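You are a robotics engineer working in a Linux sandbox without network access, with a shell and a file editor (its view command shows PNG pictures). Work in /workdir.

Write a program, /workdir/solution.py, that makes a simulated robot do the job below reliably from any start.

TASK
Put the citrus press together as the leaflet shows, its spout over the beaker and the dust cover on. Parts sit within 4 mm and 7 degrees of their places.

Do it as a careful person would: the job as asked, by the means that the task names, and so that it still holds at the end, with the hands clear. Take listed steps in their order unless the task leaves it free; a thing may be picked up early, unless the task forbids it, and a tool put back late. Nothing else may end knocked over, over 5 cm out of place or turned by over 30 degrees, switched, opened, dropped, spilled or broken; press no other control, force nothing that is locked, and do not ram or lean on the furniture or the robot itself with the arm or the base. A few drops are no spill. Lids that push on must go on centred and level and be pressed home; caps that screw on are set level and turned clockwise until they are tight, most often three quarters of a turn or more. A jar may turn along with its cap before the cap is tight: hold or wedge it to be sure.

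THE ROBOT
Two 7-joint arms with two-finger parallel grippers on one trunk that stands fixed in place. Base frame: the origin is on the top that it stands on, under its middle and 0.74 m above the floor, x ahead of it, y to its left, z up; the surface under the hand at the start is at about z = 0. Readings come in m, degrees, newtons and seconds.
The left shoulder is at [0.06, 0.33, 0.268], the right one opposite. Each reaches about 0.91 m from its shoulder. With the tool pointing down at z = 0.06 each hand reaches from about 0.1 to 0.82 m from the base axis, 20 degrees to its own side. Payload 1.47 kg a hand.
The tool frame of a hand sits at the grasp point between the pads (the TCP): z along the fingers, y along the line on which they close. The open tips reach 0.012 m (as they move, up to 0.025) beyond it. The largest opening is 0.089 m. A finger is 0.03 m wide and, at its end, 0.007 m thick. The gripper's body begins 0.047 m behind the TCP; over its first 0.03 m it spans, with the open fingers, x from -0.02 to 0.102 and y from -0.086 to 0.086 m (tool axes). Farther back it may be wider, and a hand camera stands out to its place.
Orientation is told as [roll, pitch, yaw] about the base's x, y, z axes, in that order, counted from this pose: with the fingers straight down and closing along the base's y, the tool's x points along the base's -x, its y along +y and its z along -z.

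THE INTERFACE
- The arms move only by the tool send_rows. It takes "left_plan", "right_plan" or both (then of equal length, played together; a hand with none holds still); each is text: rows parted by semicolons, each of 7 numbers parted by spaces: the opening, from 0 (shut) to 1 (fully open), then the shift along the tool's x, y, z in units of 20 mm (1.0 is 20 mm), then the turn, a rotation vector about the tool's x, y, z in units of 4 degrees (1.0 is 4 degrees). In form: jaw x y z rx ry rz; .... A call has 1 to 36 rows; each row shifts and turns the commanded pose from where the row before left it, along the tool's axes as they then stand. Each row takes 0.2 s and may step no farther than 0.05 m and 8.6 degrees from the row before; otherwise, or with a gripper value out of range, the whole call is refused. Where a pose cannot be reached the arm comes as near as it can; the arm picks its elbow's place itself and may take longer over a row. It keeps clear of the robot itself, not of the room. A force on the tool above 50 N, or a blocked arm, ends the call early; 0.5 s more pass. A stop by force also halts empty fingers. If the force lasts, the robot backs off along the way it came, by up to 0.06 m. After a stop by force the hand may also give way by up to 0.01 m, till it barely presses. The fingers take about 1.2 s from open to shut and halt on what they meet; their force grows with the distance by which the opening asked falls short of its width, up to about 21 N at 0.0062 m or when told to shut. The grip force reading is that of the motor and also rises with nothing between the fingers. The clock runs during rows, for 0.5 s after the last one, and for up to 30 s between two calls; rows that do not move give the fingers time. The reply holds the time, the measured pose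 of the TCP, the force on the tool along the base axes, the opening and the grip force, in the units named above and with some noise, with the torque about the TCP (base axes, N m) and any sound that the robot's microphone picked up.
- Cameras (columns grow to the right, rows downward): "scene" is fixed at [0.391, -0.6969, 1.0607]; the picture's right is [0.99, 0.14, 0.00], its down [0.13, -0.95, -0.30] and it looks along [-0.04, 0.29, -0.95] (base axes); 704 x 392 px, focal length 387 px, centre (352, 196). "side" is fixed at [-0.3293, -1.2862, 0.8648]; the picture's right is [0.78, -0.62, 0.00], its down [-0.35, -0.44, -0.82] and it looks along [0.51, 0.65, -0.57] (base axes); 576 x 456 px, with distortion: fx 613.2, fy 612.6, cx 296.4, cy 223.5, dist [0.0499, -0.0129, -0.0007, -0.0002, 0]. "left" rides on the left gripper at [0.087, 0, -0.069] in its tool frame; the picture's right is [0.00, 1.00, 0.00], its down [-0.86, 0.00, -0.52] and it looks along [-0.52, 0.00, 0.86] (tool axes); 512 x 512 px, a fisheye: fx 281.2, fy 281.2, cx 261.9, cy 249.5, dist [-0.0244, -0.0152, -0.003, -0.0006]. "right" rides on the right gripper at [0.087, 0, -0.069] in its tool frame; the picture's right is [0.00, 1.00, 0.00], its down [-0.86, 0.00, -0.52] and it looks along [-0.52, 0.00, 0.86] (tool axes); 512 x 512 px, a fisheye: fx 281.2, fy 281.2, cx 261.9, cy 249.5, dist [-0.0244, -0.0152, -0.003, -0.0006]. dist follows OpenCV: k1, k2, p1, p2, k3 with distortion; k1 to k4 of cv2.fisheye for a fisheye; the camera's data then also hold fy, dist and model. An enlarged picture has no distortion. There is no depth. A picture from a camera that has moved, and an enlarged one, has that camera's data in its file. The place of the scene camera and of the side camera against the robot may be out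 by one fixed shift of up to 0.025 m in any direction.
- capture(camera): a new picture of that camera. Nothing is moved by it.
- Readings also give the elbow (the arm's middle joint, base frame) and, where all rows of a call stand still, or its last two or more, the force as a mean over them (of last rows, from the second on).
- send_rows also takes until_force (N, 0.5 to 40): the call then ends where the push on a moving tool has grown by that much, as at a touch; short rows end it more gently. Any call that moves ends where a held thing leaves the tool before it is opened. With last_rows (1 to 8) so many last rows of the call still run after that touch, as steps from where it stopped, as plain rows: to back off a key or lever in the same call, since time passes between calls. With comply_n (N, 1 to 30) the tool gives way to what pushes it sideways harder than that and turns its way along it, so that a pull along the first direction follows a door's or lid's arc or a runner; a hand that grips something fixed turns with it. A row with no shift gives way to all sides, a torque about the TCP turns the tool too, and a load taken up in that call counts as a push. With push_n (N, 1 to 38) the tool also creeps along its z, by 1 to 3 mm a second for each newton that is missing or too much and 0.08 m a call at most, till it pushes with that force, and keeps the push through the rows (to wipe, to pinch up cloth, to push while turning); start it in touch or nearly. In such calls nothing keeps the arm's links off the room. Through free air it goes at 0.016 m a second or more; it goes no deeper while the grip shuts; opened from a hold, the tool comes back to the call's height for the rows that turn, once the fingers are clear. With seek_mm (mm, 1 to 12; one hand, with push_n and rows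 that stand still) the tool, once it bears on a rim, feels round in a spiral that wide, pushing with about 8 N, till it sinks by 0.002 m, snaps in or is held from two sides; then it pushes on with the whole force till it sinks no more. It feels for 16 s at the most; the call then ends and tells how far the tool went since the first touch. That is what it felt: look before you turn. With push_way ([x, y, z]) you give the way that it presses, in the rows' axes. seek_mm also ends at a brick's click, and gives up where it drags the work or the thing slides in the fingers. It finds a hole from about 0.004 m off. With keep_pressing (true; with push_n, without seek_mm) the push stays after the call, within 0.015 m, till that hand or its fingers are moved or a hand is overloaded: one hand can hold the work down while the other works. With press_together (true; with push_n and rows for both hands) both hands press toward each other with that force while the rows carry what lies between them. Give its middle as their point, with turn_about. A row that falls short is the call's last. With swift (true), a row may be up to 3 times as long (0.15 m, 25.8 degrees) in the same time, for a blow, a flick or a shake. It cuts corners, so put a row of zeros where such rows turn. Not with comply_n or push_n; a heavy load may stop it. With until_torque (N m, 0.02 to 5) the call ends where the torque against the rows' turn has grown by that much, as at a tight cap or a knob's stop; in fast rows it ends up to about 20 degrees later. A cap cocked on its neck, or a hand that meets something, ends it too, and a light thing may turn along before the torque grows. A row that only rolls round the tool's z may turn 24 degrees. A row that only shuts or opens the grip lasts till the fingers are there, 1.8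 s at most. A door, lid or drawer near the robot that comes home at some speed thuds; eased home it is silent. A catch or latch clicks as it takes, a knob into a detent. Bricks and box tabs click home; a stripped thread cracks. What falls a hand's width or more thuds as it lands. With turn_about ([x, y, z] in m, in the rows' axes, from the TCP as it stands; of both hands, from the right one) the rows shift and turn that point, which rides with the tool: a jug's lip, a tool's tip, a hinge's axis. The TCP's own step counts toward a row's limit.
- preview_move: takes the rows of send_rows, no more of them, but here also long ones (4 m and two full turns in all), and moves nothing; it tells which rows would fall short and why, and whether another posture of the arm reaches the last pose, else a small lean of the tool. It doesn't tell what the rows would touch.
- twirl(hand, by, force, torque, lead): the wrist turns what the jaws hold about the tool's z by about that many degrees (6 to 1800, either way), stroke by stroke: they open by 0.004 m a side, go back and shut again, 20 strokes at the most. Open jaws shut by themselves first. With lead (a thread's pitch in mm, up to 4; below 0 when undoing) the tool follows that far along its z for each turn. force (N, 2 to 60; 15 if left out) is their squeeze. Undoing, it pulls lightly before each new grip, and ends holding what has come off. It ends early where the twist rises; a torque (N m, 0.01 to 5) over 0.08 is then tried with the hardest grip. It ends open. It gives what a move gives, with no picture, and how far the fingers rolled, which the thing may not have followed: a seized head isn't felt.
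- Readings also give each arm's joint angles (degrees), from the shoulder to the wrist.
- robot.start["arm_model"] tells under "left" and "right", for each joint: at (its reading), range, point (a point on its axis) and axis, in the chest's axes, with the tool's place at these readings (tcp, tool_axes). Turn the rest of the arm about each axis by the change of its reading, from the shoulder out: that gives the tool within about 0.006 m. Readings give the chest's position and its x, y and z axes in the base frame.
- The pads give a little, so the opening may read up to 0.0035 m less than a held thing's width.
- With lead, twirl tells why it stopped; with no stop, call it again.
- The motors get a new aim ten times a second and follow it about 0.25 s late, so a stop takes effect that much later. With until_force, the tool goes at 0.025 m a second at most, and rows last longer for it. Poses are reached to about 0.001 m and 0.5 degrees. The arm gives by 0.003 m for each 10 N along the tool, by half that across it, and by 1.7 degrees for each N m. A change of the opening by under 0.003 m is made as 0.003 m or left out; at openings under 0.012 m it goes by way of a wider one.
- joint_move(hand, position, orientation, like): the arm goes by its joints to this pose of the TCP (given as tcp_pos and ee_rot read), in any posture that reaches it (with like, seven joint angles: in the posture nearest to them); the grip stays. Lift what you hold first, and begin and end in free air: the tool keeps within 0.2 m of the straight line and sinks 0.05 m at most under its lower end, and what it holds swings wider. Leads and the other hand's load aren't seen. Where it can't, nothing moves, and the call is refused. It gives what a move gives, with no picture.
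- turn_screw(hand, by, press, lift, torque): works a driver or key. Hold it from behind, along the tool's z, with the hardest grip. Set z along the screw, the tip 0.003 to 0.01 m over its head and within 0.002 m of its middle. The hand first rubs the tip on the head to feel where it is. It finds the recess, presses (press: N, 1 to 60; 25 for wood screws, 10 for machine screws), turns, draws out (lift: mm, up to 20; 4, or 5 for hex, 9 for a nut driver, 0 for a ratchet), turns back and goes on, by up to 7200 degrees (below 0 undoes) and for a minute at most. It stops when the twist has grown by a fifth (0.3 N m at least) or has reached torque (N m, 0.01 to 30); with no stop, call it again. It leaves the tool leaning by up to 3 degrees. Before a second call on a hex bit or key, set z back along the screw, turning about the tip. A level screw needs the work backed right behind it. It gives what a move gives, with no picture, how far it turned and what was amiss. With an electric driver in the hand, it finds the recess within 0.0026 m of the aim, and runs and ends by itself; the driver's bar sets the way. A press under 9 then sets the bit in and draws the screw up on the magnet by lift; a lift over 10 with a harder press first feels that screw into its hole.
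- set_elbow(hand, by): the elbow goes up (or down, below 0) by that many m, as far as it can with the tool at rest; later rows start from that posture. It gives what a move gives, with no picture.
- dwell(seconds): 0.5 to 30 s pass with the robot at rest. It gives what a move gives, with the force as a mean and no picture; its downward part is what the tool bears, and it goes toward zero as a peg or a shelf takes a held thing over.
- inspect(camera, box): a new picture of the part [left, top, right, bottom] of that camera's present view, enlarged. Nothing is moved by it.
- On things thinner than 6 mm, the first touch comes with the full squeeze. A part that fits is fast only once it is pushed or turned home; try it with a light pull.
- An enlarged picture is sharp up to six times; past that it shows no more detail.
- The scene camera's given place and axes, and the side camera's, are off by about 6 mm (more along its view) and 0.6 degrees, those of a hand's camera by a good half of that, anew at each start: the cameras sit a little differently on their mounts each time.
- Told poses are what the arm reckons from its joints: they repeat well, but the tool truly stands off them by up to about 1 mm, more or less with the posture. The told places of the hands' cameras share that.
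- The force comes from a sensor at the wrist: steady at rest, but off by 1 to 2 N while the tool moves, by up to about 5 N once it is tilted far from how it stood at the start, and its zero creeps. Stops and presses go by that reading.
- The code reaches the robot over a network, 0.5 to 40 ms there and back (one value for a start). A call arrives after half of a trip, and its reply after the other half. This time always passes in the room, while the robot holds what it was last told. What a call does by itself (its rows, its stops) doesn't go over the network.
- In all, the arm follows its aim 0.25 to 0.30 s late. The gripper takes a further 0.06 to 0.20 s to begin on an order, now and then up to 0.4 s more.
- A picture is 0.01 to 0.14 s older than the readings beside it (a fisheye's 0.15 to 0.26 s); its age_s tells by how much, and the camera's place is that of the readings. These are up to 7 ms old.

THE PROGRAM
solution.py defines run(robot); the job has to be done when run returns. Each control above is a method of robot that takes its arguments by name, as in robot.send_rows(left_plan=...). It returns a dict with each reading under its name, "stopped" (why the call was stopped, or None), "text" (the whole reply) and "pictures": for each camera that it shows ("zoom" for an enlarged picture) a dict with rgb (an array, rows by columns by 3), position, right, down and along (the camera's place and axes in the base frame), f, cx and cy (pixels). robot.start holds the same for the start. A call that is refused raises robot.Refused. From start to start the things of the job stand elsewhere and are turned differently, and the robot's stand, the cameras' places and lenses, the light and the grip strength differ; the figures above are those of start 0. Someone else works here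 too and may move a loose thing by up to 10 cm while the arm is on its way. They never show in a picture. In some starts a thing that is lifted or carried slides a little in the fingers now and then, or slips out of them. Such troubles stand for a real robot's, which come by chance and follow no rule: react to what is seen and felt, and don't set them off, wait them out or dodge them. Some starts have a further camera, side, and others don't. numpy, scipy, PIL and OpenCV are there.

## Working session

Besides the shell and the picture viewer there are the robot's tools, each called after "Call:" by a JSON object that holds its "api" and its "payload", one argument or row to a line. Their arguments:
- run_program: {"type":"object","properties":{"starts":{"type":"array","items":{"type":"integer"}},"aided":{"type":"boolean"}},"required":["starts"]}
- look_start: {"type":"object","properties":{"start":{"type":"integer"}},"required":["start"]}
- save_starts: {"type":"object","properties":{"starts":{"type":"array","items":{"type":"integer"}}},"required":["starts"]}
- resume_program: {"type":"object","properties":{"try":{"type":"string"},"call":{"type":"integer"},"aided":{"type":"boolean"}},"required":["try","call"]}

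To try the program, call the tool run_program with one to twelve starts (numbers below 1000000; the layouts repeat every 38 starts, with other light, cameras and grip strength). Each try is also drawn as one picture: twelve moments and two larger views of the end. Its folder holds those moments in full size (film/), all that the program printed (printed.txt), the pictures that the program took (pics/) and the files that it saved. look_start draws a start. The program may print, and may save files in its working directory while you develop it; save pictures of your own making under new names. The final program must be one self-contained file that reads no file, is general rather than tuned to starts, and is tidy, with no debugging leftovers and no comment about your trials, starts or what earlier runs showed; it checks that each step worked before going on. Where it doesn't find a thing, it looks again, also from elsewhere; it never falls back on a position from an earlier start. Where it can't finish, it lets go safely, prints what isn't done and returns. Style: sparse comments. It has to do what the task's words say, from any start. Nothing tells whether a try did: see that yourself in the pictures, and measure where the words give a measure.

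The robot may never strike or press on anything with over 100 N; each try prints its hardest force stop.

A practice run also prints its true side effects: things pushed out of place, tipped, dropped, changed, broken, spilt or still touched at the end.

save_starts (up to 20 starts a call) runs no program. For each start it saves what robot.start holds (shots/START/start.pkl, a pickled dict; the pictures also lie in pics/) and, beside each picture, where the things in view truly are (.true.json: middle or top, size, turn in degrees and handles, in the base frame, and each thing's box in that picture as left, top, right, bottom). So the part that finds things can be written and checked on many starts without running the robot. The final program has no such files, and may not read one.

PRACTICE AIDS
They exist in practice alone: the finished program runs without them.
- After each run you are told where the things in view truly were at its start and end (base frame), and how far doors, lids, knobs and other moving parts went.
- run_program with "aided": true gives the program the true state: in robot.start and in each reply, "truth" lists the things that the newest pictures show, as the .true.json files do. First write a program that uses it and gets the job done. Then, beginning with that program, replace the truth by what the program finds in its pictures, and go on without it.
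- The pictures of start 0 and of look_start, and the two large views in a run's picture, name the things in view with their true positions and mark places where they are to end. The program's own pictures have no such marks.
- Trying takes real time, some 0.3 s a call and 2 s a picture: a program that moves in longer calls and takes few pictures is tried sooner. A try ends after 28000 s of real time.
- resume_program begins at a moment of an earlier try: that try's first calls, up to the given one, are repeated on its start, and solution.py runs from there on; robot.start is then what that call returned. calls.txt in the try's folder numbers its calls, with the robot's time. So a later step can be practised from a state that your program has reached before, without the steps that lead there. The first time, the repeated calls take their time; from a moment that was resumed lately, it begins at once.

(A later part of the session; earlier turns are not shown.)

Call:
{"api": "run_program", "payload": {
  "starts": [99,76,78,80,85,88,93,95]
}}

```text
start 99: the program ran to its end; ended at 518 s after 319 calls; force stops 0; side effects: none; picture: runs/032_start99/film.png
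truly, at the start (base frame, m): citrus press base middle [0.398, -0.347, 0.057], turned -100.0 degrees; drip dish middle [0.167, -0.244, 0.01], turned -43.0 degrees; juice beaker middle [0.271, -0.562, 0.033], turned 48.0 degrees; drive spindle middle [0.211, -0.477, 0.027], turned 167.0 degrees; spouted juice bowl middle [0.495, -0.149, 0.023], turned -113.0 degrees; pulp strainer middle [0.187, -0.068, 0.015], turned -113.0 degrees; pulp paddle middle [0.252, -0.668, 0.006], turned -140.0 degrees; small reamer cone middle [0.214, -0.346, 0.019], turned 169.0 degrees; large reamer cone middle [0.419, -0.642, 0.024], turned 28.0 degrees; dust cover middle [0.422, -0.515, 0.043], turned -90.0 degrees; oregano pot middle [0.425, 0.08, 0.043], turned -85.0 degrees; paprika pot middle [0.335, 0.08, 0.043], turned -82.0 degrees; pepper pot middle [0.35, 0.165, 0.043], turned -76.0 degrees; turmeric pot middle [0.44, 0.165, 0.043], turned -102.0 degrees; brown mailer left inner wall middle [0.103, -0.967, 0.002], turned to 0.0 degrees (shut 90.0, open 0.0); juniper pot middle [0.26, 0.165, 0.043], turned -93.0 degrees
truly, at the end (base frame, m): citrus press base middle [0.398, -0.347, 0.057], turned -100.0 degrees; drip dish middle [0.336, -0.337, 0.016], turned 82.0 degrees; juice beaker middle [0.337, -0.337, 0.043], turned 68.0 degrees; drive spindle middle [0.437, -0.354, 0.129], turned 169.0 degrees; spouted juice bowl middle [0.418, -0.351, 0.118], turned -100.0 degrees; pulp strainer middle [0.438, -0.355, 0.141], turned 177.0 degrees; pulp paddle middle [0.438, -0.354, 0.14], turned 80.0 degrees; small reamer cone middle [0.437, -0.354, 0.165], turned 166.0 degrees; large reamer cone middle [0.437, -0.355, 0.173], turned 78.0 degrees; dust cover middle [0.437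, -0.355, 0.183], turned -39.0 degrees
truly, parts that move: brown mailer left inner wall turns from 90 (shut) to 0 (open) degrees: 0 at the start, 0 to 0 on the way, 0 at the end; brown mailer left front ear turns from 90 (shut) to 0 (open) degrees: -0 at the start, -0 to -0 on the way, -0 at the end; brown mailer left wall top turns from 90 (shut) to 0 (open) degrees: 0 at the start, 0 to 0 on the way, 0 at the end; brown mailer left back ear turns from 90 (shut) to 0 (open) degrees: 0 at the start, 0 to 0 on the way, 0 at the end; brown mailer left lid wing turns from 90 (shut) to 0 (open) degrees: 0 at the start, 0 to 0 on the way, 0 at the end

start 76: the program ran to its end; ended at 799 s after 508 calls; force stops 0; side effects: none; picture: runs/032_start76/film.png
truly, at the start (base frame, m): citrus press base middle [0.396, -0.301, 0.057], turned -81.0 degrees; drip dish middle [0.186, -0.214, 0.01], turned -125.0 degrees; juice beaker middle [0.468, -0.652, 0.033], turned 21.0 degrees; drive spindle middle [0.38, -0.19, 0.027], turned -73.0 degrees; spouted juice bowl middle [0.469, -0.029, 0.023], turned 177.0 degrees; pulp strainer middle [0.294, -0.062, 0.015], turned -29.0 degrees; pulp paddle middle [0.22, -0.402, 0.006], turned -179.0 degrees; small reamer cone middle [0.169, -0.327, 0.019], turned -138.0 degrees; large reamer cone middle [0.229, -0.57, 0.024], turned 174.0 degrees; dust cover middle [0.408, -0.463, 0.043], turned -98.0 degrees; oregano pot middle [0.425, 0.13, 0.043], turned -85.0 degrees; paprika pot middle [0.335, 0.13, 0.043], turned -82.0 degrees; turmeric pot middle [0.44, 0.215, 0.043], turned -102.0 degrees; pepper pot middle [0.35, 0.215, 0.043], turned -76.0 degrees; terracotta sample middle [0.23, -0.9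, 0.008], turned -85.0 degrees; juniper pot middle [0.26, 0.215, 0.043], turned -93.0 degrees
truly, at the end (base frame, m): citrus press base middle [0.396, -0.301, 0.057], turned -81.0 degrees; drip dish middle [0.335, -0.311, 0.016], turned -101.0 degrees; juice beaker middle [0.337, -0.312, 0.043], turned 60.0 degrees; drive spindle middle [0.436, -0.295, 0.129], turned -171.0 degrees; spouted juice bowl middle [0.417, -0.298, 0.118], turned -82.0 degrees; pulp strainer middle [0.436, -0.296, 0.141], turned -84.0 degrees; pulp paddle middle [0.436, -0.295, 0.14], turned 99.0 degrees; small reamer cone middle [0.436, -0.295, 0.165], turned -168.0 degrees; large reamer cone middle [0.436, -0.295, 0.173], turned -117.0 degrees; dust cover middle [0.436, -0.295, 0.183], turned -29.0 degrees
truly, parts that move: brown mailer left inner wall turns from 90 (shut) to 0 (open) degrees: 0 at the start, 0 to 0 on the way, 0 at the end; brown mailer left front ear turns from 90 (shut) to 0 (open) degrees: -0 at the start, -0 to -0 on the way, -0 at the end; brown mailer left lid wing turns from 90 (shut) to 0 (open) degrees: 0 at the start, 0 to 0 on the way, 0 at the end; brown mailer left back ear turns from 90 (shut) to 0 (open) degrees: 0 at the start, 0 to 0 on the way, 0 at the end; brown mailer left wall top turns from 90 (shut) to 0 (open) degrees: 0 at the start, 0 to 0 on the way, 0 at the end; brown mailer left outer wall turns from 90 (shut) to 0 (open) degrees: -0 at the start, -0 to -0 on the way, -0 at the end
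Looking again: the fingers missed the small cone.
Looking again: the small cone cannot be brought there as it is held.

start 78: the program ran to its end; ended at 887 s after 504 calls; force stops 0; side effects: none; picture: runs/032_start78/film.png
truly, at the start (base frame, m): citrus press base middle [0.578, 0.079, 0.057], turned 92.0 degrees; drip dish middle [0.191, -0.018, 0.01], turned -39.0 degrees; juice beaker middle [0.29, -0.403, 0.033], turned 142.0 degrees; drive spindle middle [0.25, 0.148, 0.027], turned 0.0 degrees; spouted juice bowl middle [0.486, 0.28, 0.023], turned -60.0 degrees; pulp strainer middle [0.126, 0.198, 0.015], turned -104.0 degrees; pulp paddle middle [0.275, -0.193, 0.006], turned 58.0 degrees; small reamer cone middle [0.37, -0.236, 0.019], turned 99.0 degrees; large reamer cone middle [0.137, -0.234, 0.024], turned 16.0 degrees; dust cover middle [0.395, -0.118, 0.043], turned -85.0 degrees; leaflet middle [0.621, -0.325, 0.133], turned -90.0 degrees; oregano pot middle [0.425, 0.43, 0.043], turned -85.0 degrees; paprika pot middle [0.335, 0.43, 0.043], turned -82.0 degrees
truly, at the end (base frame, m): citrus press base middle [0.578, 0.079, 0.057], turned 92.0 degrees; drip dish middle [0.64, 0.08, 0.016], turned -114.0 degrees; juice beaker middle [0.641, 0.08, 0.043], turned -77.0 degrees; drive spindle middle [0.538, 0.078, 0.129], turned 3.0 degrees; spouted juice bowl middle [0.557, 0.079, 0.118], turned 92.0 degrees; pulp strainer middle [0.539, 0.077, 0.141], turned -157.0 degrees; pulp paddle middle [0.538, 0.078, 0.14], turned 91.0 degrees; small reamer cone middle [0.538, 0.078, 0.165], turned 95.0 degrees; large reamer cone middle [0.539, 0.078, 0.173], turned -54.0 degrees; dust cover middle [0.538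, 0.078, 0.183], turned -157.0 degrees; brown mailer front wall middle [0.02, -0.8, 0.002], turned to 0.0 degrees (shut 90.0, open 0.0); brown mailer right front ear middle [0.021, -0.909, 0.002], turned to -0.0 degrees (shut 90.0, open 0.0); brown mailer left front ear middle [0.021, -0.691, 0.002], turned to -0.0 degrees (shut 90.0, open 0.0); brown mailer middle [0.103, -0.8, 0.002], turned -90.0 degrees
truly, parts that move: brown mailer front wall turns from 90 (shut) to 0 (open) degrees: 0 at the start, 0 to 0 on the way, 0 at the end; brown mailer right front ear turns from 90 (shut) to 0 (open) degrees: -0 at the start, -0 to -0 on the way, -0 at the end; brown mailer left front ear turns from 90 (shut) to 0 (open) degrees: -0 at the start, -0 to -0 on the way, -0 at the end; brown mailer left back ear turns from 90 (shut) to 0 (open) degrees: 0 at the start, 0 to 0 on the way, 0 at the end; brown mailer left inner wall turns from 90 (shut) to 0 (open) degrees: 0 at the start, 0 to 0 on the way, 0 at the end; brown mailer left lid wing turns from 90 (shut) to 0 (open) degrees: 0 at the start, 0 to 0 on the way, 0 at the end; brown mailer left wall top turns from 90 (shut) to 0 (open) degrees: 0 at the start, 0 to 0 on the way, 0 at the end; brown mailer left outer wall turns from 90 (shut) to 0 (open) degrees: -0 at the start, -0 to -0 on the way, -0 at the end
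Looking again: the spindle slipped out of the fingers.
Looking again: the spindle is not where it was.
Looking again: the fingers missed the spindle.

start 80: the program ran to its end; ended at 502 s after 323 calls; force stops 0; side effects: none; picture: runs/032_start80/film.png
truly, at the start (base frame, m): citrus press base middle [0.375, 0.034, 0.057], turned -86.0 degrees; drip dish middle [0.186, -0.171, 0.01], turned 157.0 degrees; juice beaker middle [0.422, -0.349, 0.033], turned -54.0 degrees; drive spindle middle [0.235, -0.019, 0.027], turned -157.0 degrees; spouted juice bowl middle [0.46, 0.287, 0.023], turned -8.0 degrees; pulp strainer middle [0.282, 0.222, 0.015], turned -94.0 degrees; pulp paddle middle [0.155, 0.057, 0.006], turned 139.0 degrees; small reamer cone middle [0.333, -0.114, 0.019], turned 95.0 degrees; large reamer cone middle [0.309, -0.239, 0.024], turned 173.0 degrees; dust cover middle [0.435, -0.155, 0.043], turned -90.0 degrees; leaflet middle [0.617, -0.284, 0.133], turned -91.0 degrees; paprika pot middle [0.335, 0.43, 0.043], turned -82.0 degrees
truly, at the end (base frame, m): citrus press base middle [0.375, 0.034, 0.057], turned -86.0 degrees; drip dish middle [0.313, 0.03, 0.016], turned 52.0 degrees; juice beaker middle [0.313, 0.03, 0.043], turned -5.0 degrees; drive spindle middle [0.415, 0.037, 0.129], turned -177.0 degrees; spouted juice bowl middle [0.396, 0.035, 0.118], turned -86.0 degrees; pulp strainer middle [0.416, 0.036, 0.141], turned -134.0 degrees; pulp paddle middle [0.415, 0.036, 0.14], turned 95.0 degrees; small reamer cone middle [0.415, 0.036, 0.165], turned 96.0 degrees; large reamer cone middle [0.416, 0.036, 0.173], turned -145.0 degrees; dust cover middle [0.417, 0.036, 0.183], turned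 -72.0 degrees; brown mailer front wall middle [0.02, -0.8, 0.002], turned to 0.0 degrees (shut 90.0, open 0.0); brown mailer right front ear middle [0.021, -0.909, 0.002], turned to -0.0 degrees (shut 90.0, open 0.0); brown mailer left front ear middle [0.021, -0.691, 0.002], turned to -0.0 degrees (shut 90.0, open 0.0); brown mailer middle [0.104, -0.8, 0.002], turned -90.0 degrees
truly, parts that move: brown mailer front wall turns from 90 (shut) to 0 (open) degrees: 0 at the start, 0 to 0 on the way, 0 at the end; brown mailer left front ear turns from 90 (shut) to 0 (open) degrees: -0 at the start, -0 to -0 on the way, -0 at the end; brown mailer left back ear turns from 90 (shut) to 0 (open) degrees: 0 at the start, 0 to 0 on the way, 0 at the end; brown mailer left inner wall turns from 90 (shut) to 0 (open) degrees: 0 at the start, 0 to 0 on the way, 0 at the end; brown mailer left lid wing turns from 90 (shut) to 0 (open) degrees: 0 at the start, 0 to 0 on the way, 0 at the end; brown mailer left wall top turns from 90 (shut) to 0 (open) degrees: 0 at the start, 0 to 0 on the way, 0 at the end; brown mailer left outer wall turns from 90 (shut) to 0 (open) degrees: -0 at the start, -0 to -0 on the way, -0 at the end; brown mailer right front ear turns from 90 (shut) to 0 (open) degrees: -0 at the start, -0 to -0 on the way, -0 at the end

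start 85: the program ran to its end; ended at 530 s after 335 calls; force stops 0; side effects: none; picture: runs/032_start85/film.png
truly, at the start (base frame, m): citrus press base middle [0.394, -0.014, 0.057], turned -89.0 degrees; drip dish middle [0.186, 0.052, 0.01], turned -70.0 degrees; juice beaker middle [0.267, -0.192, 0.033], turned -79.0 degrees; drive spindle middle [0.363, -0.369, 0.027], turned 13.0 degrees; spouted juice bowl middle [0.475, 0.195, 0.023], turned 1.0 degrees; pulp strainer middle [0.184, 0.192, 0.015], turned -29.0 degrees; pulp paddle middle [0.105, -0.153, 0.006], turned -163.0 degrees; small reamer cone middle [0.339, -0.309, 0.019], turned -65.0 degrees; large reamer cone middle [0.436, -0.296, 0.024], turned 24.0 degrees; dust cover middle [0.419, -0.155, 0.043], turned -89.0 degrees; oregano pot middle [0.425, 0.43, 0.043], turned -85.0 degrees; paprika pot middle [0.335, 0.43, 0.043], turned -82.0 degrees; leaflet middle [0.633, -0.294, 0.133], turned -88.0 degrees
truly, at the end (base frame, m): citrus press base middle [0.394, -0.014, 0.057], turned -89.0 degrees; drip dish middle [0.332, -0.015, 0.016], turned 5.0 degrees; juice beaker middle [0.332, -0.014, 0.043], turned -109.0 degrees; drive spindle middle [0.434, -0.013, 0.129], turned 91.0 degrees; spouted juice bowl middle [0.415, -0.013, 0.118], turned -89.0 degrees; pulp strainer middle [0.435, -0.013, 0.141], turned -72.0 degrees; pulp paddle middle [0.434, -0.013, 0.14], turned -89.0 degrees; small reamer cone middle [0.434, -0.013, 0.165], turned 1.0 degrees; large reamer cone middle [0.435, -0.013, 0.173], turned 99.0 degrees; dust cover middle [0.435, -0.013, 0.183], turned 17.0 degrees
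truly, parts that move: brown mailer front wall turns from 90 (shut) to 0 (open) degrees: 0 at the start, 0 to 0 on the way, 0 at the end; brown mailer right front ear turns from 90 (shut) to 0 (open) degrees: -0 at the start, -0 to -0 on the way, -0 at the end; brown mailer left front ear turns from 90 (shut) to 0 (open) degrees: -0 at the start, -0 to -0 on the way, -0 at the end; brown mailer left back ear turns from 90 (shut) to 0 (open) degrees: 0 at the start, 0 to 0 on the way, 0 at the end; brown mailer left inner wall turns from 90 (shut) to 0 (open) degrees: 0 at the start, 0 to 0 on the way, 0 at the end; brown mailer left lid wing turns from 90 (shut) to 0 (open) degrees: 0 at the start, 0 to 0 on the way, 0 at the end; brown mailer left wall top turns from 90 (shut) to 0 (open) degrees: 0 at the start, 0 to 0 on the way, 0 at the end; brown mailer left outer wall turns from 90 (shut) to 0 (open) degrees: -0 at the start, -0 to -0 on the way, -0 at the end

start 88: the program ran to its end; ended at 507 s after 319 calls; force stops 0; side effects: none; picture: runs/032_start88/film.png
truly, at the start (base frame, m): citrus press base middle [0.384, 0.113, 0.057], turned -89.0 degrees; drip dish middle [0.165, 0.092, 0.01], turned -115.0 degrees; juice beaker middle [0.416, -0.271, 0.033], turned 19.0 degrees; drive spindle middle [0.211, 0.223, 0.027], turned -174.0 degrees; spouted juice bowl middle [0.494, 0.297, 0.023], turned -149.0 degrees; pulp strainer middle [0.289, 0.371, 0.015], turned -113.0 degrees; pulp paddle middle [0.242, -0.036, 0.006], turned -3.0 degrees; small reamer cone middle [0.218, -0.264, 0.019], turned -65.0 degrees; large reamer cone middle [0.238, -0.154, 0.024], turned -74.0 degrees; dust cover middle [0.416, -0.071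, 0.043], turned -88.0 degrees; leaflet middle [0.617, -0.193, 0.133], turned -92.0 degrees
truly, at the end (base frame, m): citrus press base middle [0.384, 0.113, 0.057], turned -89.0 degrees; drip dish middle [0.322, 0.113, 0.016], turned -39.0 degrees; juice beaker middle [0.323, 0.114, 0.043], turned 19.0 degrees; drive spindle middle [0.425, 0.114, 0.129], turned -89.0 degrees; spouted juice bowl middle [0.406, 0.114, 0.118], turned -89.0 degrees; pulp strainer middle [0.426, 0.114, 0.141], turned 144.0 degrees; pulp paddle middle [0.425, 0.114, 0.14], turned -89.0 degrees; small reamer cone middle [0.425, 0.114, 0.165], turned -89.0 degrees; large reamer cone middle [0.425, 0.113, 0.173], turned -27.0 degrees; dust cover middle [0.427, 0.114, 0.183], turned -72.0 degrees; brown mailer right front ear middle [0.021, -0.809, 0.002], turned to -0.0 degrees (shut 90.0, open 0.0); brown mailer front wall middle [0.02, -0.7, 0.002], turned to 0.0 degrees (shut 90.0, open 0.0); brown mailer right wall top middle [0.103, -0.851, 0.002], turned to 0.0 degrees (shut 90.0, open 0.0); brown mailer right outer wall middle [0.103, -0.818, 0.002], turned to -0.0 degrees (shut 90.0, open 0.0); brown mailer right inner wall middle [0.103, -0.883, 0.002], turned to 0.0 degrees (shut 90.0, open 0.0)
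truly, parts that move: brown mailer right front ear turns from 90 (shut) to 0 (open) degrees: -0 at the start, -0 to -0 on the way, -0 at the end; brown mailer front wall turns from 90 (shut) to 0 (open) degrees: 0 at the start, 0 to 0 on the way, 0 at the end; brown mailer right outer wall turns from 90 (shut) to 0 (open) degrees: -0 at the start, -0 to -0 on the way, -0 at the end; brown mailer right inner wall turns from 90 (shut) to 0 (open) degrees: 0 at the start, 0 to 0 on the way, 0 at the end; brown mailer left back ear turns from 90 (shut) to 0 (open) degrees: 0 at the start, 0 to 0 on the way, 0 at the end; brown mailer left lid wing turns from 90 (shut) to 0 (open) degrees: 0 at the start, 0 to 0 on the way, 0 at the end; brown mailer left outer wall turns from 90 (shut) to 0 (open) degrees: -0 at the start, -0 to -0 on the way, -0 at the end; brown mailer left wall top turns from 90 (shut) to 0 (open) degrees: 0 at the start, 0 to 0 on the way, 0 at the end

start 93: the program ran to its end; ended at 759 s after 458 calls; force stops 0; side effects: none; picture: runs/032_start93/film.png
truly, at the start (base frame, m): citrus press base middle [0.379, -0.096, 0.057], turned -85.0 degrees; drip dish middle [0.193, 0.024, 0.01], turned 143.0 degrees; juice beaker middle [0.466, -0.448, 0.033], turned -175.0 degrees; drive spindle middle [0.172, -0.132, 0.027], turned 106.0 degrees; spouted juice bowl middle [0.573, 0.086, 0.023], turned -94.0 degrees; pulp strainer middle [0.213, 0.186, 0.015], turned -165.0 degrees; pulp paddle middle [0.336, -0.416, 0.006], turned -119.0 degrees; small reamer cone middle [0.255, -0.247, 0.019], turned -125.0 degrees; large reamer cone middle [0.07, -0.13, 0.024], turned 54.0 degrees; dust cover middle [0.434, -0.273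, 0.043], turned -94.0 degrees; leaflet middle [0.632, -0.314, 0.133], turned -88.0 degrees; oregano pot middle [0.425, 0.33, 0.043], turned -85.0 degrees; paprika pot middle [0.335, 0.33, 0.043], turned -82.0 degrees
truly, at the end (base frame, m): citrus press base middle [0.379, -0.096, 0.057], turned -85.0 degrees; drip dish middle [0.317, -0.102, 0.016], turned 117.0 degrees; juice beaker middle [0.317, -0.1, 0.043], turned -109.0 degrees; drive spindle middle [0.419, -0.093, 0.129], turned 4.0 degrees; spouted juice bowl middle [0.4, -0.095, 0.118], turned -85.0 degrees; pulp strainer middle [0.42, -0.092, 0.141], turned -76.0 degrees; pulp paddle middle [0.419, -0.093, 0.14], turned -85.0 degrees; small reamer cone middle [0.419, -0.093, 0.165], turned -83.0 degrees; large reamer cone middle [0.42, -0.092, 0.173], turned 33.0 degrees; dust cover middle [0.42, -0.092, 0.183], turned -104.0 degrees; leaflet middle [0.632, -0.314, 0.133], turned -88.0 degrees
truly, parts that move: brown mailer left front ear turns from 90 (shut) to 0 (open) degrees: -0 at the start, -0 to -0 on the way, -0 at the end; brown mailer left outer wall turns from 90 (shut) to 0 (open) degrees: -0 at the start, -0 to -0 on the way, -0 at the end; brown mailer left inner wall turns from 90 (shut) to 0 (open) degrees: 0 at the start, 0 to 0 on the way, 0 at the end; brown mailer left wall top turns from 90 (shut) to 0 (open) degrees: 0 at the start, 0 to 0 on the way, 0 at the end; brown mailer left back ear turns from 90 (shut) to 0 (open) degrees: 0 at the start, 0 to 0 on the way, 0 at the end; brown mailer left lid wing turns from 90 (shut) to 0 (open) degrees: 0 at the start, 0 to 0 on the way, 0 at the end; brown mailer front wall turns from 90 (shut) to 0 (open) degrees: 0 at the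 start, 0 to 0 on the way, 0 at the end; brown mailer right front ear turns from 90 (shut) to 0 (open) degrees: -0 at the start, -0 to -0 on the way, -0 at the end
Looking again: the strainer slipped out of the fingers.
Looking again: the large cone is not where it was.

start 95: the program ran to its end; ended at 692 s after 416 calls; force stops 1, the hardest at 50 N; side effects: none; picture: runs/032_start95/film.png
truly, at the start (base frame, m): citrus press base middle [0.424, 0.056, 0.057], turned -88.0 degrees; drip dish middle [0.211, 0.022, 0.01], turned 49.0 degrees; juice beaker middle [0.469, -0.263, 0.033], turned 141.0 degrees; drive spindle middle [0.293, 0.106, 0.027], turned -170.0 degrees; spouted juice bowl middle [0.505, 0.27, 0.023], turned 92.0 degrees; pulp strainer middle [0.271, 0.274, 0.015], turned 42.0 degrees; pulp paddle middle [0.239, -0.235, 0.006], turned -128.0 degrees; small reamer cone middle [0.272, -0.116, 0.019], turned 100.0 degrees; large reamer cone middle [0.35, -0.275, 0.024], turned -3.0 degrees; dust cover middle [0.448, -0.124, 0.043], turned -91.0 degrees; leaflet middle [0.631, -0.256, 0.133], turned -90.0 degrees; oregano pot middle [0.425, 0.43, 0.043], turned -85.0 degrees; paprika pot middle [0.335, 0.43, 0.043], turned -82.0 degrees
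truly, at the end (base frame, m): citrus press base middle [0.424, 0.056, 0.057], turned -88.0 degrees; drip dish middle [0.362, 0.053, 0.016], turned 127.0 degrees; juice beaker middle [0.362, 0.055, 0.043], turned 93.0 degrees; drive spindle middle [0.464, 0.057, 0.129], turned 92.0 degrees; spouted juice bowl middle [0.445, 0.057, 0.118], turned -89.0 degrees; pulp strainer middle [0.465, 0.059, 0.141], turned 15.0 degrees; pulp paddle middle [0.465, 0.057, 0.14], turned 93.0 degrees; small reamer cone middle [0.465, 0.058, 0.165], turned 94.0 degrees; large reamer cone middle [0.465, 0.058, 0.173], turned 31.0 degrees; dust cover middle [0.466, 0.059, 0.183], turned -69.0 degrees
truly, parts that move: brown mailer front wall turns from 90 (shut) to 0 (open) degrees: 0 at the start, 0 to 0 on the way, 0 at the end; brown mailer left front ear turns from 90 (shut) to 0 (open) degrees: -0 at the start, -0 to -0 on the way, -0 at the end; brown mailer left back ear turns from 90 (shut) to 0 (open) degrees: 0 at the start, 0 to 0 on the way, 0 at the end; brown mailer left inner wall turns from 90 (shut) to 0 (open) degrees: 0 at the start, 0 to 0 on the way, 0 at the end; brown mailer left lid wing turns from 90 (shut) to 0 (open) degrees: 0 at the start, 0 to 0 on the way, 0 at the end; brown mailer left wall top turns from 90 (shut) to 0 (open) degrees: 0 at the start, 0 to 0 on the way, 0 at the end; brown mailer left outer wall turns from 90 (shut) to 0 (open) degrees: -0 at the start, -0 to -0 on the way, -0 at the end; brown mailer right front ear turns from 90 (shut) to 0 (open) degrees: -0 at the start, -0 to -0 on the way, -0 at the end
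Looking again: the beaker slipped out of the fingers.
Looking again: the bowl is not where it was.
```

```bash
cd /workdir; cp solution.py tmp/final_v2.py; for r in runs/032*; do echo $r $(cat $r/printed.txt); done
```

```text
runs/032_start76 Looking again: the fingers missed the small cone. Looking again: the small cone cannot be brought there as it is held.
runs/032_start78 Looking again: the spindle slipped out of the fingers. Looking again: the spindle is not where it was. Looking again: the fingers missed the spindle.
runs/032_start80
runs/032_start85
runs/032_start88
runs/032_start93 Looking again: the strainer slipped out of the fingers. Looking again: the large cone is not where it was.
runs/032_start95 Looking again: the beaker slipped out of the fingers. Looking again: the bowl is not where it was.
runs/032_start99
```

```bash
cd /workdir && ls && ls runs | tail -20 && diff solution.py tmp/final_v2.py && echo same && wc -l solution.py src/* && ls runs/032_start95 && cat runs/032_start95/printed.txt
```

```text
__pycache__
dev
pics
runs
shots
solution.py
src
start0
tmp
025_start20
025_start21
025_start22
025_start23
025_start24
025_start25
026_start23
027_start23
028_start23
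029_start23
030_start23
031_start23
032_start76
032_start78
032_start80
032_start85
032_start88
032_start93
032_start95
032_start99
same
  1902 solution.py
   333 src/10_geom.py
   144 src/20_parts.py
   389 src/30_vision.py
   193 src/40_arm.py
   281 src/45_plan.py
   599 src/50_job.py
  3841 total
calls.txt
film
film.png
pics
printed.txt
solution.py
Looking again: the beaker slipped out of the fingers.
Looking again: the bowl is not where it was.
```

```bash
cd /workdir && wc -l runs/032_start95/calls.txt && cut -c1-220 runs/032_start95/calls.txt | head -50
```

```text
416 runs/032_start95/calls.txt
1 0.0 s capture
2 0.1 s capture
3 1.4 s send_rows
4 2.7 s send_rows
5 7.5 s joint_move
6 8.4 s send_rows
7 11.9 s joint_move
8 12.8 s send_rows
9 12.8 s capture
10 14.6 s joint_move
11 15.6 s send_rows
12 15.6 s capture
13 17.3 s joint_move
14 18.3 s send_rows
15 18.3 s capture
16 20.4 s joint_move
17 21.4 s send_rows
18 25.4 s joint_move
19 26.3 s send_rows
20 26.3 s capture
21 28.1 s joint_move
22 29.1 s send_rows
23 29.1 s capture
24 30.9 s joint_move
25 31.8 s send_rows
26 31.8 s capture
27 63.5 s joint_move
28 65.2 s send_rows
29 65.2 s preview_move
30 67.5 s send_rows
31 67.5 s inspect
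32 67.7 s preview_move
33 70.5 s send_rows
34 70.5 s inspect
35 70.6 s preview_move
36 75.0 s send_rows
37 75.0 s inspect
38 75.2 s preview_move
39 79.5 s send_rows
40 79.5 s inspect
41 79.7 s preview_move
42 82.4 s send_rows
43 82.4 s inspect
44 83.1 s preview_move
45 85.2 s send_rows
46 87.6 s joint_move
47 88.5 s send_rows
48 88.5 s preview_move
49 92.5 s send_rows
50 92.5 s inspect
```

View /workdir/runs/032_start95/film.png

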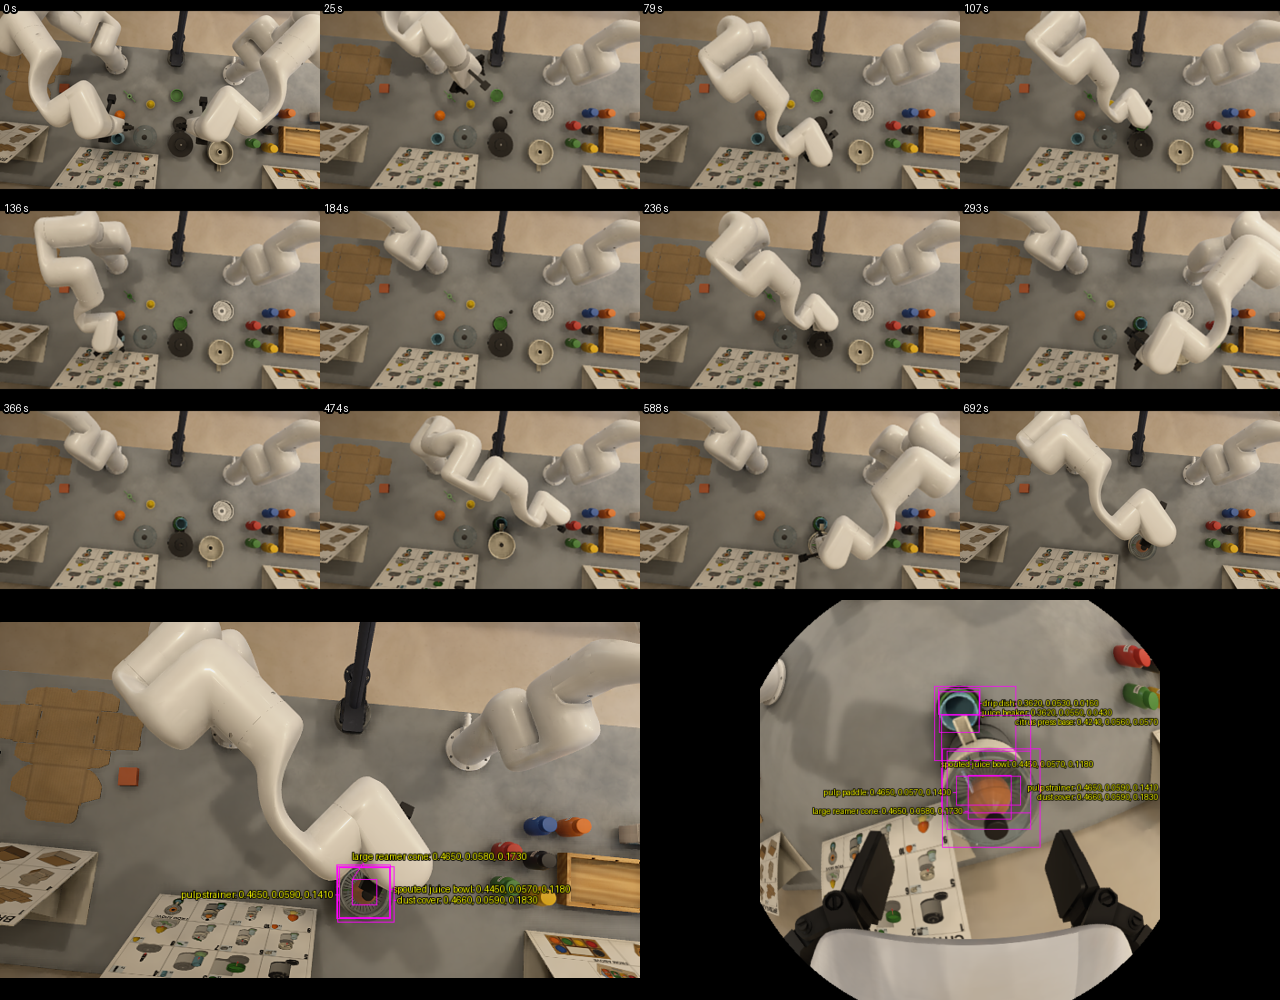

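```bash
cd /workdir && awk '{printf "%s:%s:%s  ", $1,$2,$4; if (NR%8==0) print ""}' runs/032_start95/calls.txt; echo; grep -v -E '^[0-9]+ [0-9.]+ s [a-z_]+$' runs/032_start95/calls.txt | head; ls runs/032_start95/pics | head -100 | tr '\n' ' '
```

```text
1:0.0:capture  2:0.1:capture  3:1.4:send_rows  4:2.7:send_rows  5:7.5:joint_move  6:8.4:send_rows  7:11.9:joint_move  8:12.8:send_rows  
9:12.8:capture  10:14.6:joint_move  11:15.6:send_rows  12:15.6:capture  13:17.3:joint_move  14:18.3:send_rows  15:18.3:capture  16:20.4:joint_move  
17:21.4:send_rows  18:25.4:joint_move  19:26.3:send_rows  20:26.3:capture  21:28.1:joint_move  22:29.1:send_rows  23:29.1:capture  24:30.9:joint_move  
25:31.8:send_rows  26:31.8:capture  27:63.5:joint_move  28:65.2:send_rows  29:65.2:preview_move  30:67.5:send_rows  31:67.5:inspect  32:67.7:preview_move  
33:70.5:send_rows  34:70.5:inspect  35:70.6:preview_move  36:75.0:send_rows  37:75.0:inspect  38:75.2:preview_move  39:79.5:send_rows  40:79.5:inspect  
41:79.7:preview_move  42:82.4:send_rows  43:82.4:inspect  44:83.1:preview_move  45:85.2:send_rows  46:87.6:joint_move  47:88.5:send_rows  48:88.5:preview_move  
49:92.5:send_rows  50:92.5:inspect  51:94.5:send_rows  52:94.5:inspect  53:95.7:send_rows  54:97.6:send_rows  55:99.0:send_rows  56:99.0:inspect  
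57:100.6:send_rows  58:102.1:send_rows  59:102.2:preview_move  60:107.3:send_rows  61:107.3:inspect  62:109.1:send_rows  63:109.1:inspect  64:110.5:send_rows  
65:113.0:send_rows  66:114.2:send_rows  67:116.3:send_rows  68:116.3:inspect  69:116.5:preview_move  70:120.4:send_rows  71:124.2:joint_move  72:125.1:send_rows  
73:125.1:preview_move  74:128.5:send_rows  75:128.5:inspect  76:130.3:send_rows  77:130.3:inspect  78:131.5:send_rows  79:134.2:send_rows  80:135.8:send_rows  
81:135.8:inspect  82:137.3:send_rows  83:138.9:send_rows  84:140.8:send_rows  85:140.8:preview_move  86:144.3:send_rows  87:146.3:joint_move  88:148.2:send_rows  
89:148.2:capture  90:150.0:joint_move  91:151.0:send_rows  92:151.0:capture  93:152.8:joint_move  94:153.7:send_rows  95:153.7:capture  96:155.9:joint_move  
97:156.8:send_rows  98:160.8:joint_move  99:161.8:send_rows  100:161.8:capture  101:163.6:joint_move  102:164.5:send_rows  103:164.5:capture  104:166.3:joint_move  
105:167.2:send_rows  106:167.2:capture  107:184.1:joint_move  108:185.1:send_rows  109:188.4:joint_move  110:189.3:send_rows  111:189.4:preview_move  112:192.9:send_rows  
113:192.9:capture  114:192.9:preview_move  115:197.7:send_rows  116:197.7:capture  117:197.7:preview_move  118:202.5:send_rows  119:202.5:capture  120:207.5:preview_move  
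121:211.0:send_rows  122:212.9:joint_move  123:213.8:send_rows  124:213.8:preview_move  125:217.2:send_rows  126:217.2:inspect  127:219.0:send_rows  128:219.0:inspect  
129:220.2:send_rows  130:223.0:send_rows  131:225.0:send_rows  132:225.1:inspect  133:226.7:send_rows  134:228.2:send_rows  135:228.2:preview_move  136:232.8:send_rows  
137:232.8:inspect  138:234.6:send_rows  139:234.7:inspect  140:236.0:send_rows  141:240.0:send_rows  142:241.4:send_rows  143:243.5:send_rows  144:243.5:inspect  
145:243.7:preview_move  146:247.2:send_rows  147:249.4:joint_move  148:250.4:send_rows  149:250.4:preview_move  150:253.7:send_rows  151:253.7:inspect  152:255.7:send_rows  
153:255.7:inspect  154:256.9:send_rows  155:259.2:send_rows  156:260.8:send_rows  157:260.8:inspect  158:262.4:send_rows  159:263.9:send_rows  160:264.0:preview_move  
161:268.5:send_rows  162:268.5:inspect  163:270.6:send_rows  164:270.6:inspect  165:271.9:send_rows  166:274.0:send_rows  167:275.3:send_rows  168:276.5:send_rows  
169:278.0:send_rows  170:280.2:send_rows  171:280.2:inspect  172:280.3:preview_move  173:283.2:send_rows  174:287.6:joint_move  175:289.3:send_rows  176:293.0:joint_move  
177:294.0:send_rows  178:294.0:preview_move  179:296.3:send_rows  180:296.3:inspect  181:296.6:preview_move  182:299.4:send_rows  183:299.4:inspect  184:299.7:preview_move  
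185:304.0:send_rows  186:304.0:inspect  187:304.4:preview_move  188:308.7:send_rows  189:308.7:inspect  190:309.0:preview_move  191:311.7:send_rows  192:311.8:inspect  
193:314.6:joint_move  194:316.3:send_rows  195:316.3:preview_move  196:319.9:send_rows  197:319.9:inspect  198:322.0:send_rows  199:322.0:inspect  200:324.2:send_rows  
201:324.2:preview_move  202:328.0:send_rows  203:329.9:joint_move  204:331.7:send_rows  205:331.7:capture  206:333.5:joint_move  207:334.4:send_rows  208:334.4:capture  
209:336.2:joint_move  210:337.2:send_rows  211:337.2:capture  212:339.3:joint_move  213:340.3:send_rows  214:344.2:joint_move  215:346.2:send_rows  216:346.2:capture  
217:348.0:joint_move  218:348.9:send_rows  219:348.9:capture  220:350.7:joint_move  221:351.6:send_rows  222:351.7:capture  223:364.2:joint_move  224:365.9:send_rows  
225:369.3:joint_move  226:370.2:send_rows  227:370.2:preview_move  228:373.6:send_rows  229:373.6:capture  230:373.6:preview_move  231:378.4:send_rows  232:378.4:capture  
233:378.4:preview_move  234:383.1:send_rows  235:383.1:capture  236:399.2:preview_move  237:402.6:send_rows  238:406.2:joint_move  239:407.2:send_rows  240:411.3:joint_move  
241:413.1:send_rows  242:413.1:preview_move  243:417.4:send_rows  244:417.4:inspect  245:419.6:send_rows  246:419.6:inspect  247:421.1:send_rows  248:424.1:send_rows  
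249:425.6:send_rows  250:425.6:inspect  251:427.5:send_rows  252:429.1:send_rows  253:429.1:preview_move  254:436.9:send_rows  255:438.0:send_rows  256:438.0:inspect  
257:440.7:send_rows  258:440.7:inspect  259:442.4:send_rows  260:450.1:send_rows  261:451.5:send_rows  262:452.9:send_rows  263:455.0:send_rows  264:455.0:inspect  
265:455.6:preview_move  266:458.7:send_rows  267:461.2:joint_move  268:462.1:send_rows  269:462.1:preview_move  270:466.1:send_rows  271:466.1:inspect  272:468.1:send_rows  
273:468.1:inspect  274:469.4:send_rows  275:471.3:send_rows  276:472.8:send_rows  277:472.8:inspect  278:474.5:send_rows  279:476.0:send_rows  280:476.1:preview_move  
281:480.6:send_rows  282:480.6:inspect  283:483.5:send_rows  284:483.5:inspect  285:484.8:send_rows  286:490.8:send_rows  287:492.1:send_rows  288:494.2:send_rows  
289:494.2:inspect  290:494.4:preview_move  291:497.2:send_rows  292:501.0:joint_move  293:502.0:send_rows  294:506.8:joint_move  295:508.3:send_rows  296:508.3:preview_move  
297:512.4:send_rows  298:512.5:inspect  299:514.7:send_rows  300:514.7:inspect  301:516.1:send_rows  302:517.8:send_rows  303:519.1:send_rows  304:519.1:inspect  
305:520.9:send_rows  306:522.5:send_rows  307:522.5:preview_move  308:528.8:send_rows  309:528.9:inspect  310:531.8:send_rows  311:531.8:inspect  312:533.3:send_rows  
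313:538.3:send_rows  314:539.5:send_rows  315:541.6:send_rows  316:541.6:inspect  317:542.0:preview_move  318:544.8:send_rows  319:546.7:joint_move  320:547.6:send_rows  
321:547.6:preview_move  322:551.2:send_rows  323:551.2:inspect  324:553.0:send_rows  325:553.0:inspect  326:554.2:send_rows  327:557.5:send_rows  328:559.1:send_rows  
329:559.1:inspect  330:560.7:send_rows  331:562.2:send_rows  332:562.3:preview_move  333:566.2:send_rows  334:566.2:inspect  335:568.9:send_rows  336:568.9:inspect  
337:570.3:send_rows  338:572.2:send_rows  339:573.6:send_rows  340:575.2:send_rows  341:576.5:send_rows  342:578.2:send_rows  343:579.6:send_rows  344:582.4:send_rows  
345:584.1:send_rows  346:585.4:send_rows  347:587.6:send_rows  348:587.6:inspect  349:587.8:preview_move  350:590.5:send_rows  351:594.8:joint_move  352:596.5:send_rows  
353:599.8:joint_move  354:601.5:send_rows  355:601.5:preview_move  356:605.2:send_rows  357:605.3:inspect  358:606.9:send_rows  359:606.9:inspect  360:608.1:send_rows  
361:612.2:send_rows  362:614.3:send_rows  363:614.3:inspect  364:615.9:send_rows  365:617.4:send_rows  366:617.5:preview_move  367:621.8:send_rows  368:621.8:inspect  
369:624.7:send_rows  370:624.7:inspect  371:626.0:send_rows  372:631.9:send_rows  373:633.2:send_rows  374:635.3:send_rows  375:635.3:inspect  376:635.5:preview_move  
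377:638.2:send_rows  378:639.6:joint_move  379:640.5:send_rows  380:640.5:preview_move  381:643.5:send_rows  382:643.5:inspect  383:645.5:send_rows  384:645.5:inspect  
385:646.7:send_rows  386:649.0:send_rows  387:650.4:send_rows  388:650.4:inspect  389:652.0:send_rows  390:653.6:send_rows  391:653.6:preview_move  392:656.7:send_rows  
393:656.7:inspect  394:659.9:send_rows  395:659.9:inspect  396:661.3:send_rows  397:665.7:send_rows  398:666.9:send_rows  399:669.0:send_rows  400:669.0:inspect  
401:669.1:preview_move  402:671.3:send_rows  403:674.2:joint_move  404:675.1:send_rows  405:675.1:preview_move  406:677.7:send_rows  407:677.7:capture  408:677.7:preview_move  
409:682.5:send_rows  410:682.5:capture  411:682.5:preview_move  412:687.2:send_rows  413:687.2:capture  414:689.5:send_rows  415:689.5:preview_move  416:691.8:send_rows  

000_left.json 000_left.png 000_right.json 000_right.png 000_scene.json 000_scene.png 000_side.json 000_side.png 001_left.json 001_left.png 002_right.json 002_right.png 011_left.json 011_left.png 014_left.json 014_left.png 018_left.json 018_left.png 024_right.json 024_right.png 027_right.json 027_right.png 031_right.json 031_right.png 037_zoom.json 037_zoom.png 041_zoom.json 041_zoom.png 044_zoom.json 044_zoom.png 048_zoom.json 048_zoom.png 051_zoom.json 051_zoom.png 060_zoom.json 060_zoom.png 062_zoom.json 062_zoom.png 067_zoom.json 067_zoom.png 073_zoom.json 073_zoom.png 075_zoom.json 075_zoom.png 081_zoom.json 081_zoom.png 090_zoom.json 090_zoom.png 092_zoom.json 092_zoom.png 097_zoom.json 097_zoom.png 106_right.json 106_right.png 109_right.json 109_right.png 113_right.json 113_right.png 119_left.json 119_left.png 122_left.json 122_left.png 125_left.json 125_left.png 133_right.json 133_right.png 137_right.json 137_right.png 140_right.json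 140_right.png 148_zoom.json 148_zoom.png 150_zoom.json 150_zoom.png 155_zoom.json 155_zoom.png 160_zoom.json 160_zoom.png 162_zoom.json 162_zoom.png 168_zoom.json 168_zoom.png 176_zoom.json 176_zoom.png 178_zoom.json 178_zoom.png 182_zoom.json 182_zoom.png 188_zoom.json 188_zoom.png 190_zoom.json 190_zoom.png 198_zoom.json 198_zoom.png 208_zoom.json 208_zoom.png 211_zoom.json 211_zoom.png 214_zoom.json 214_zoom.png 
```

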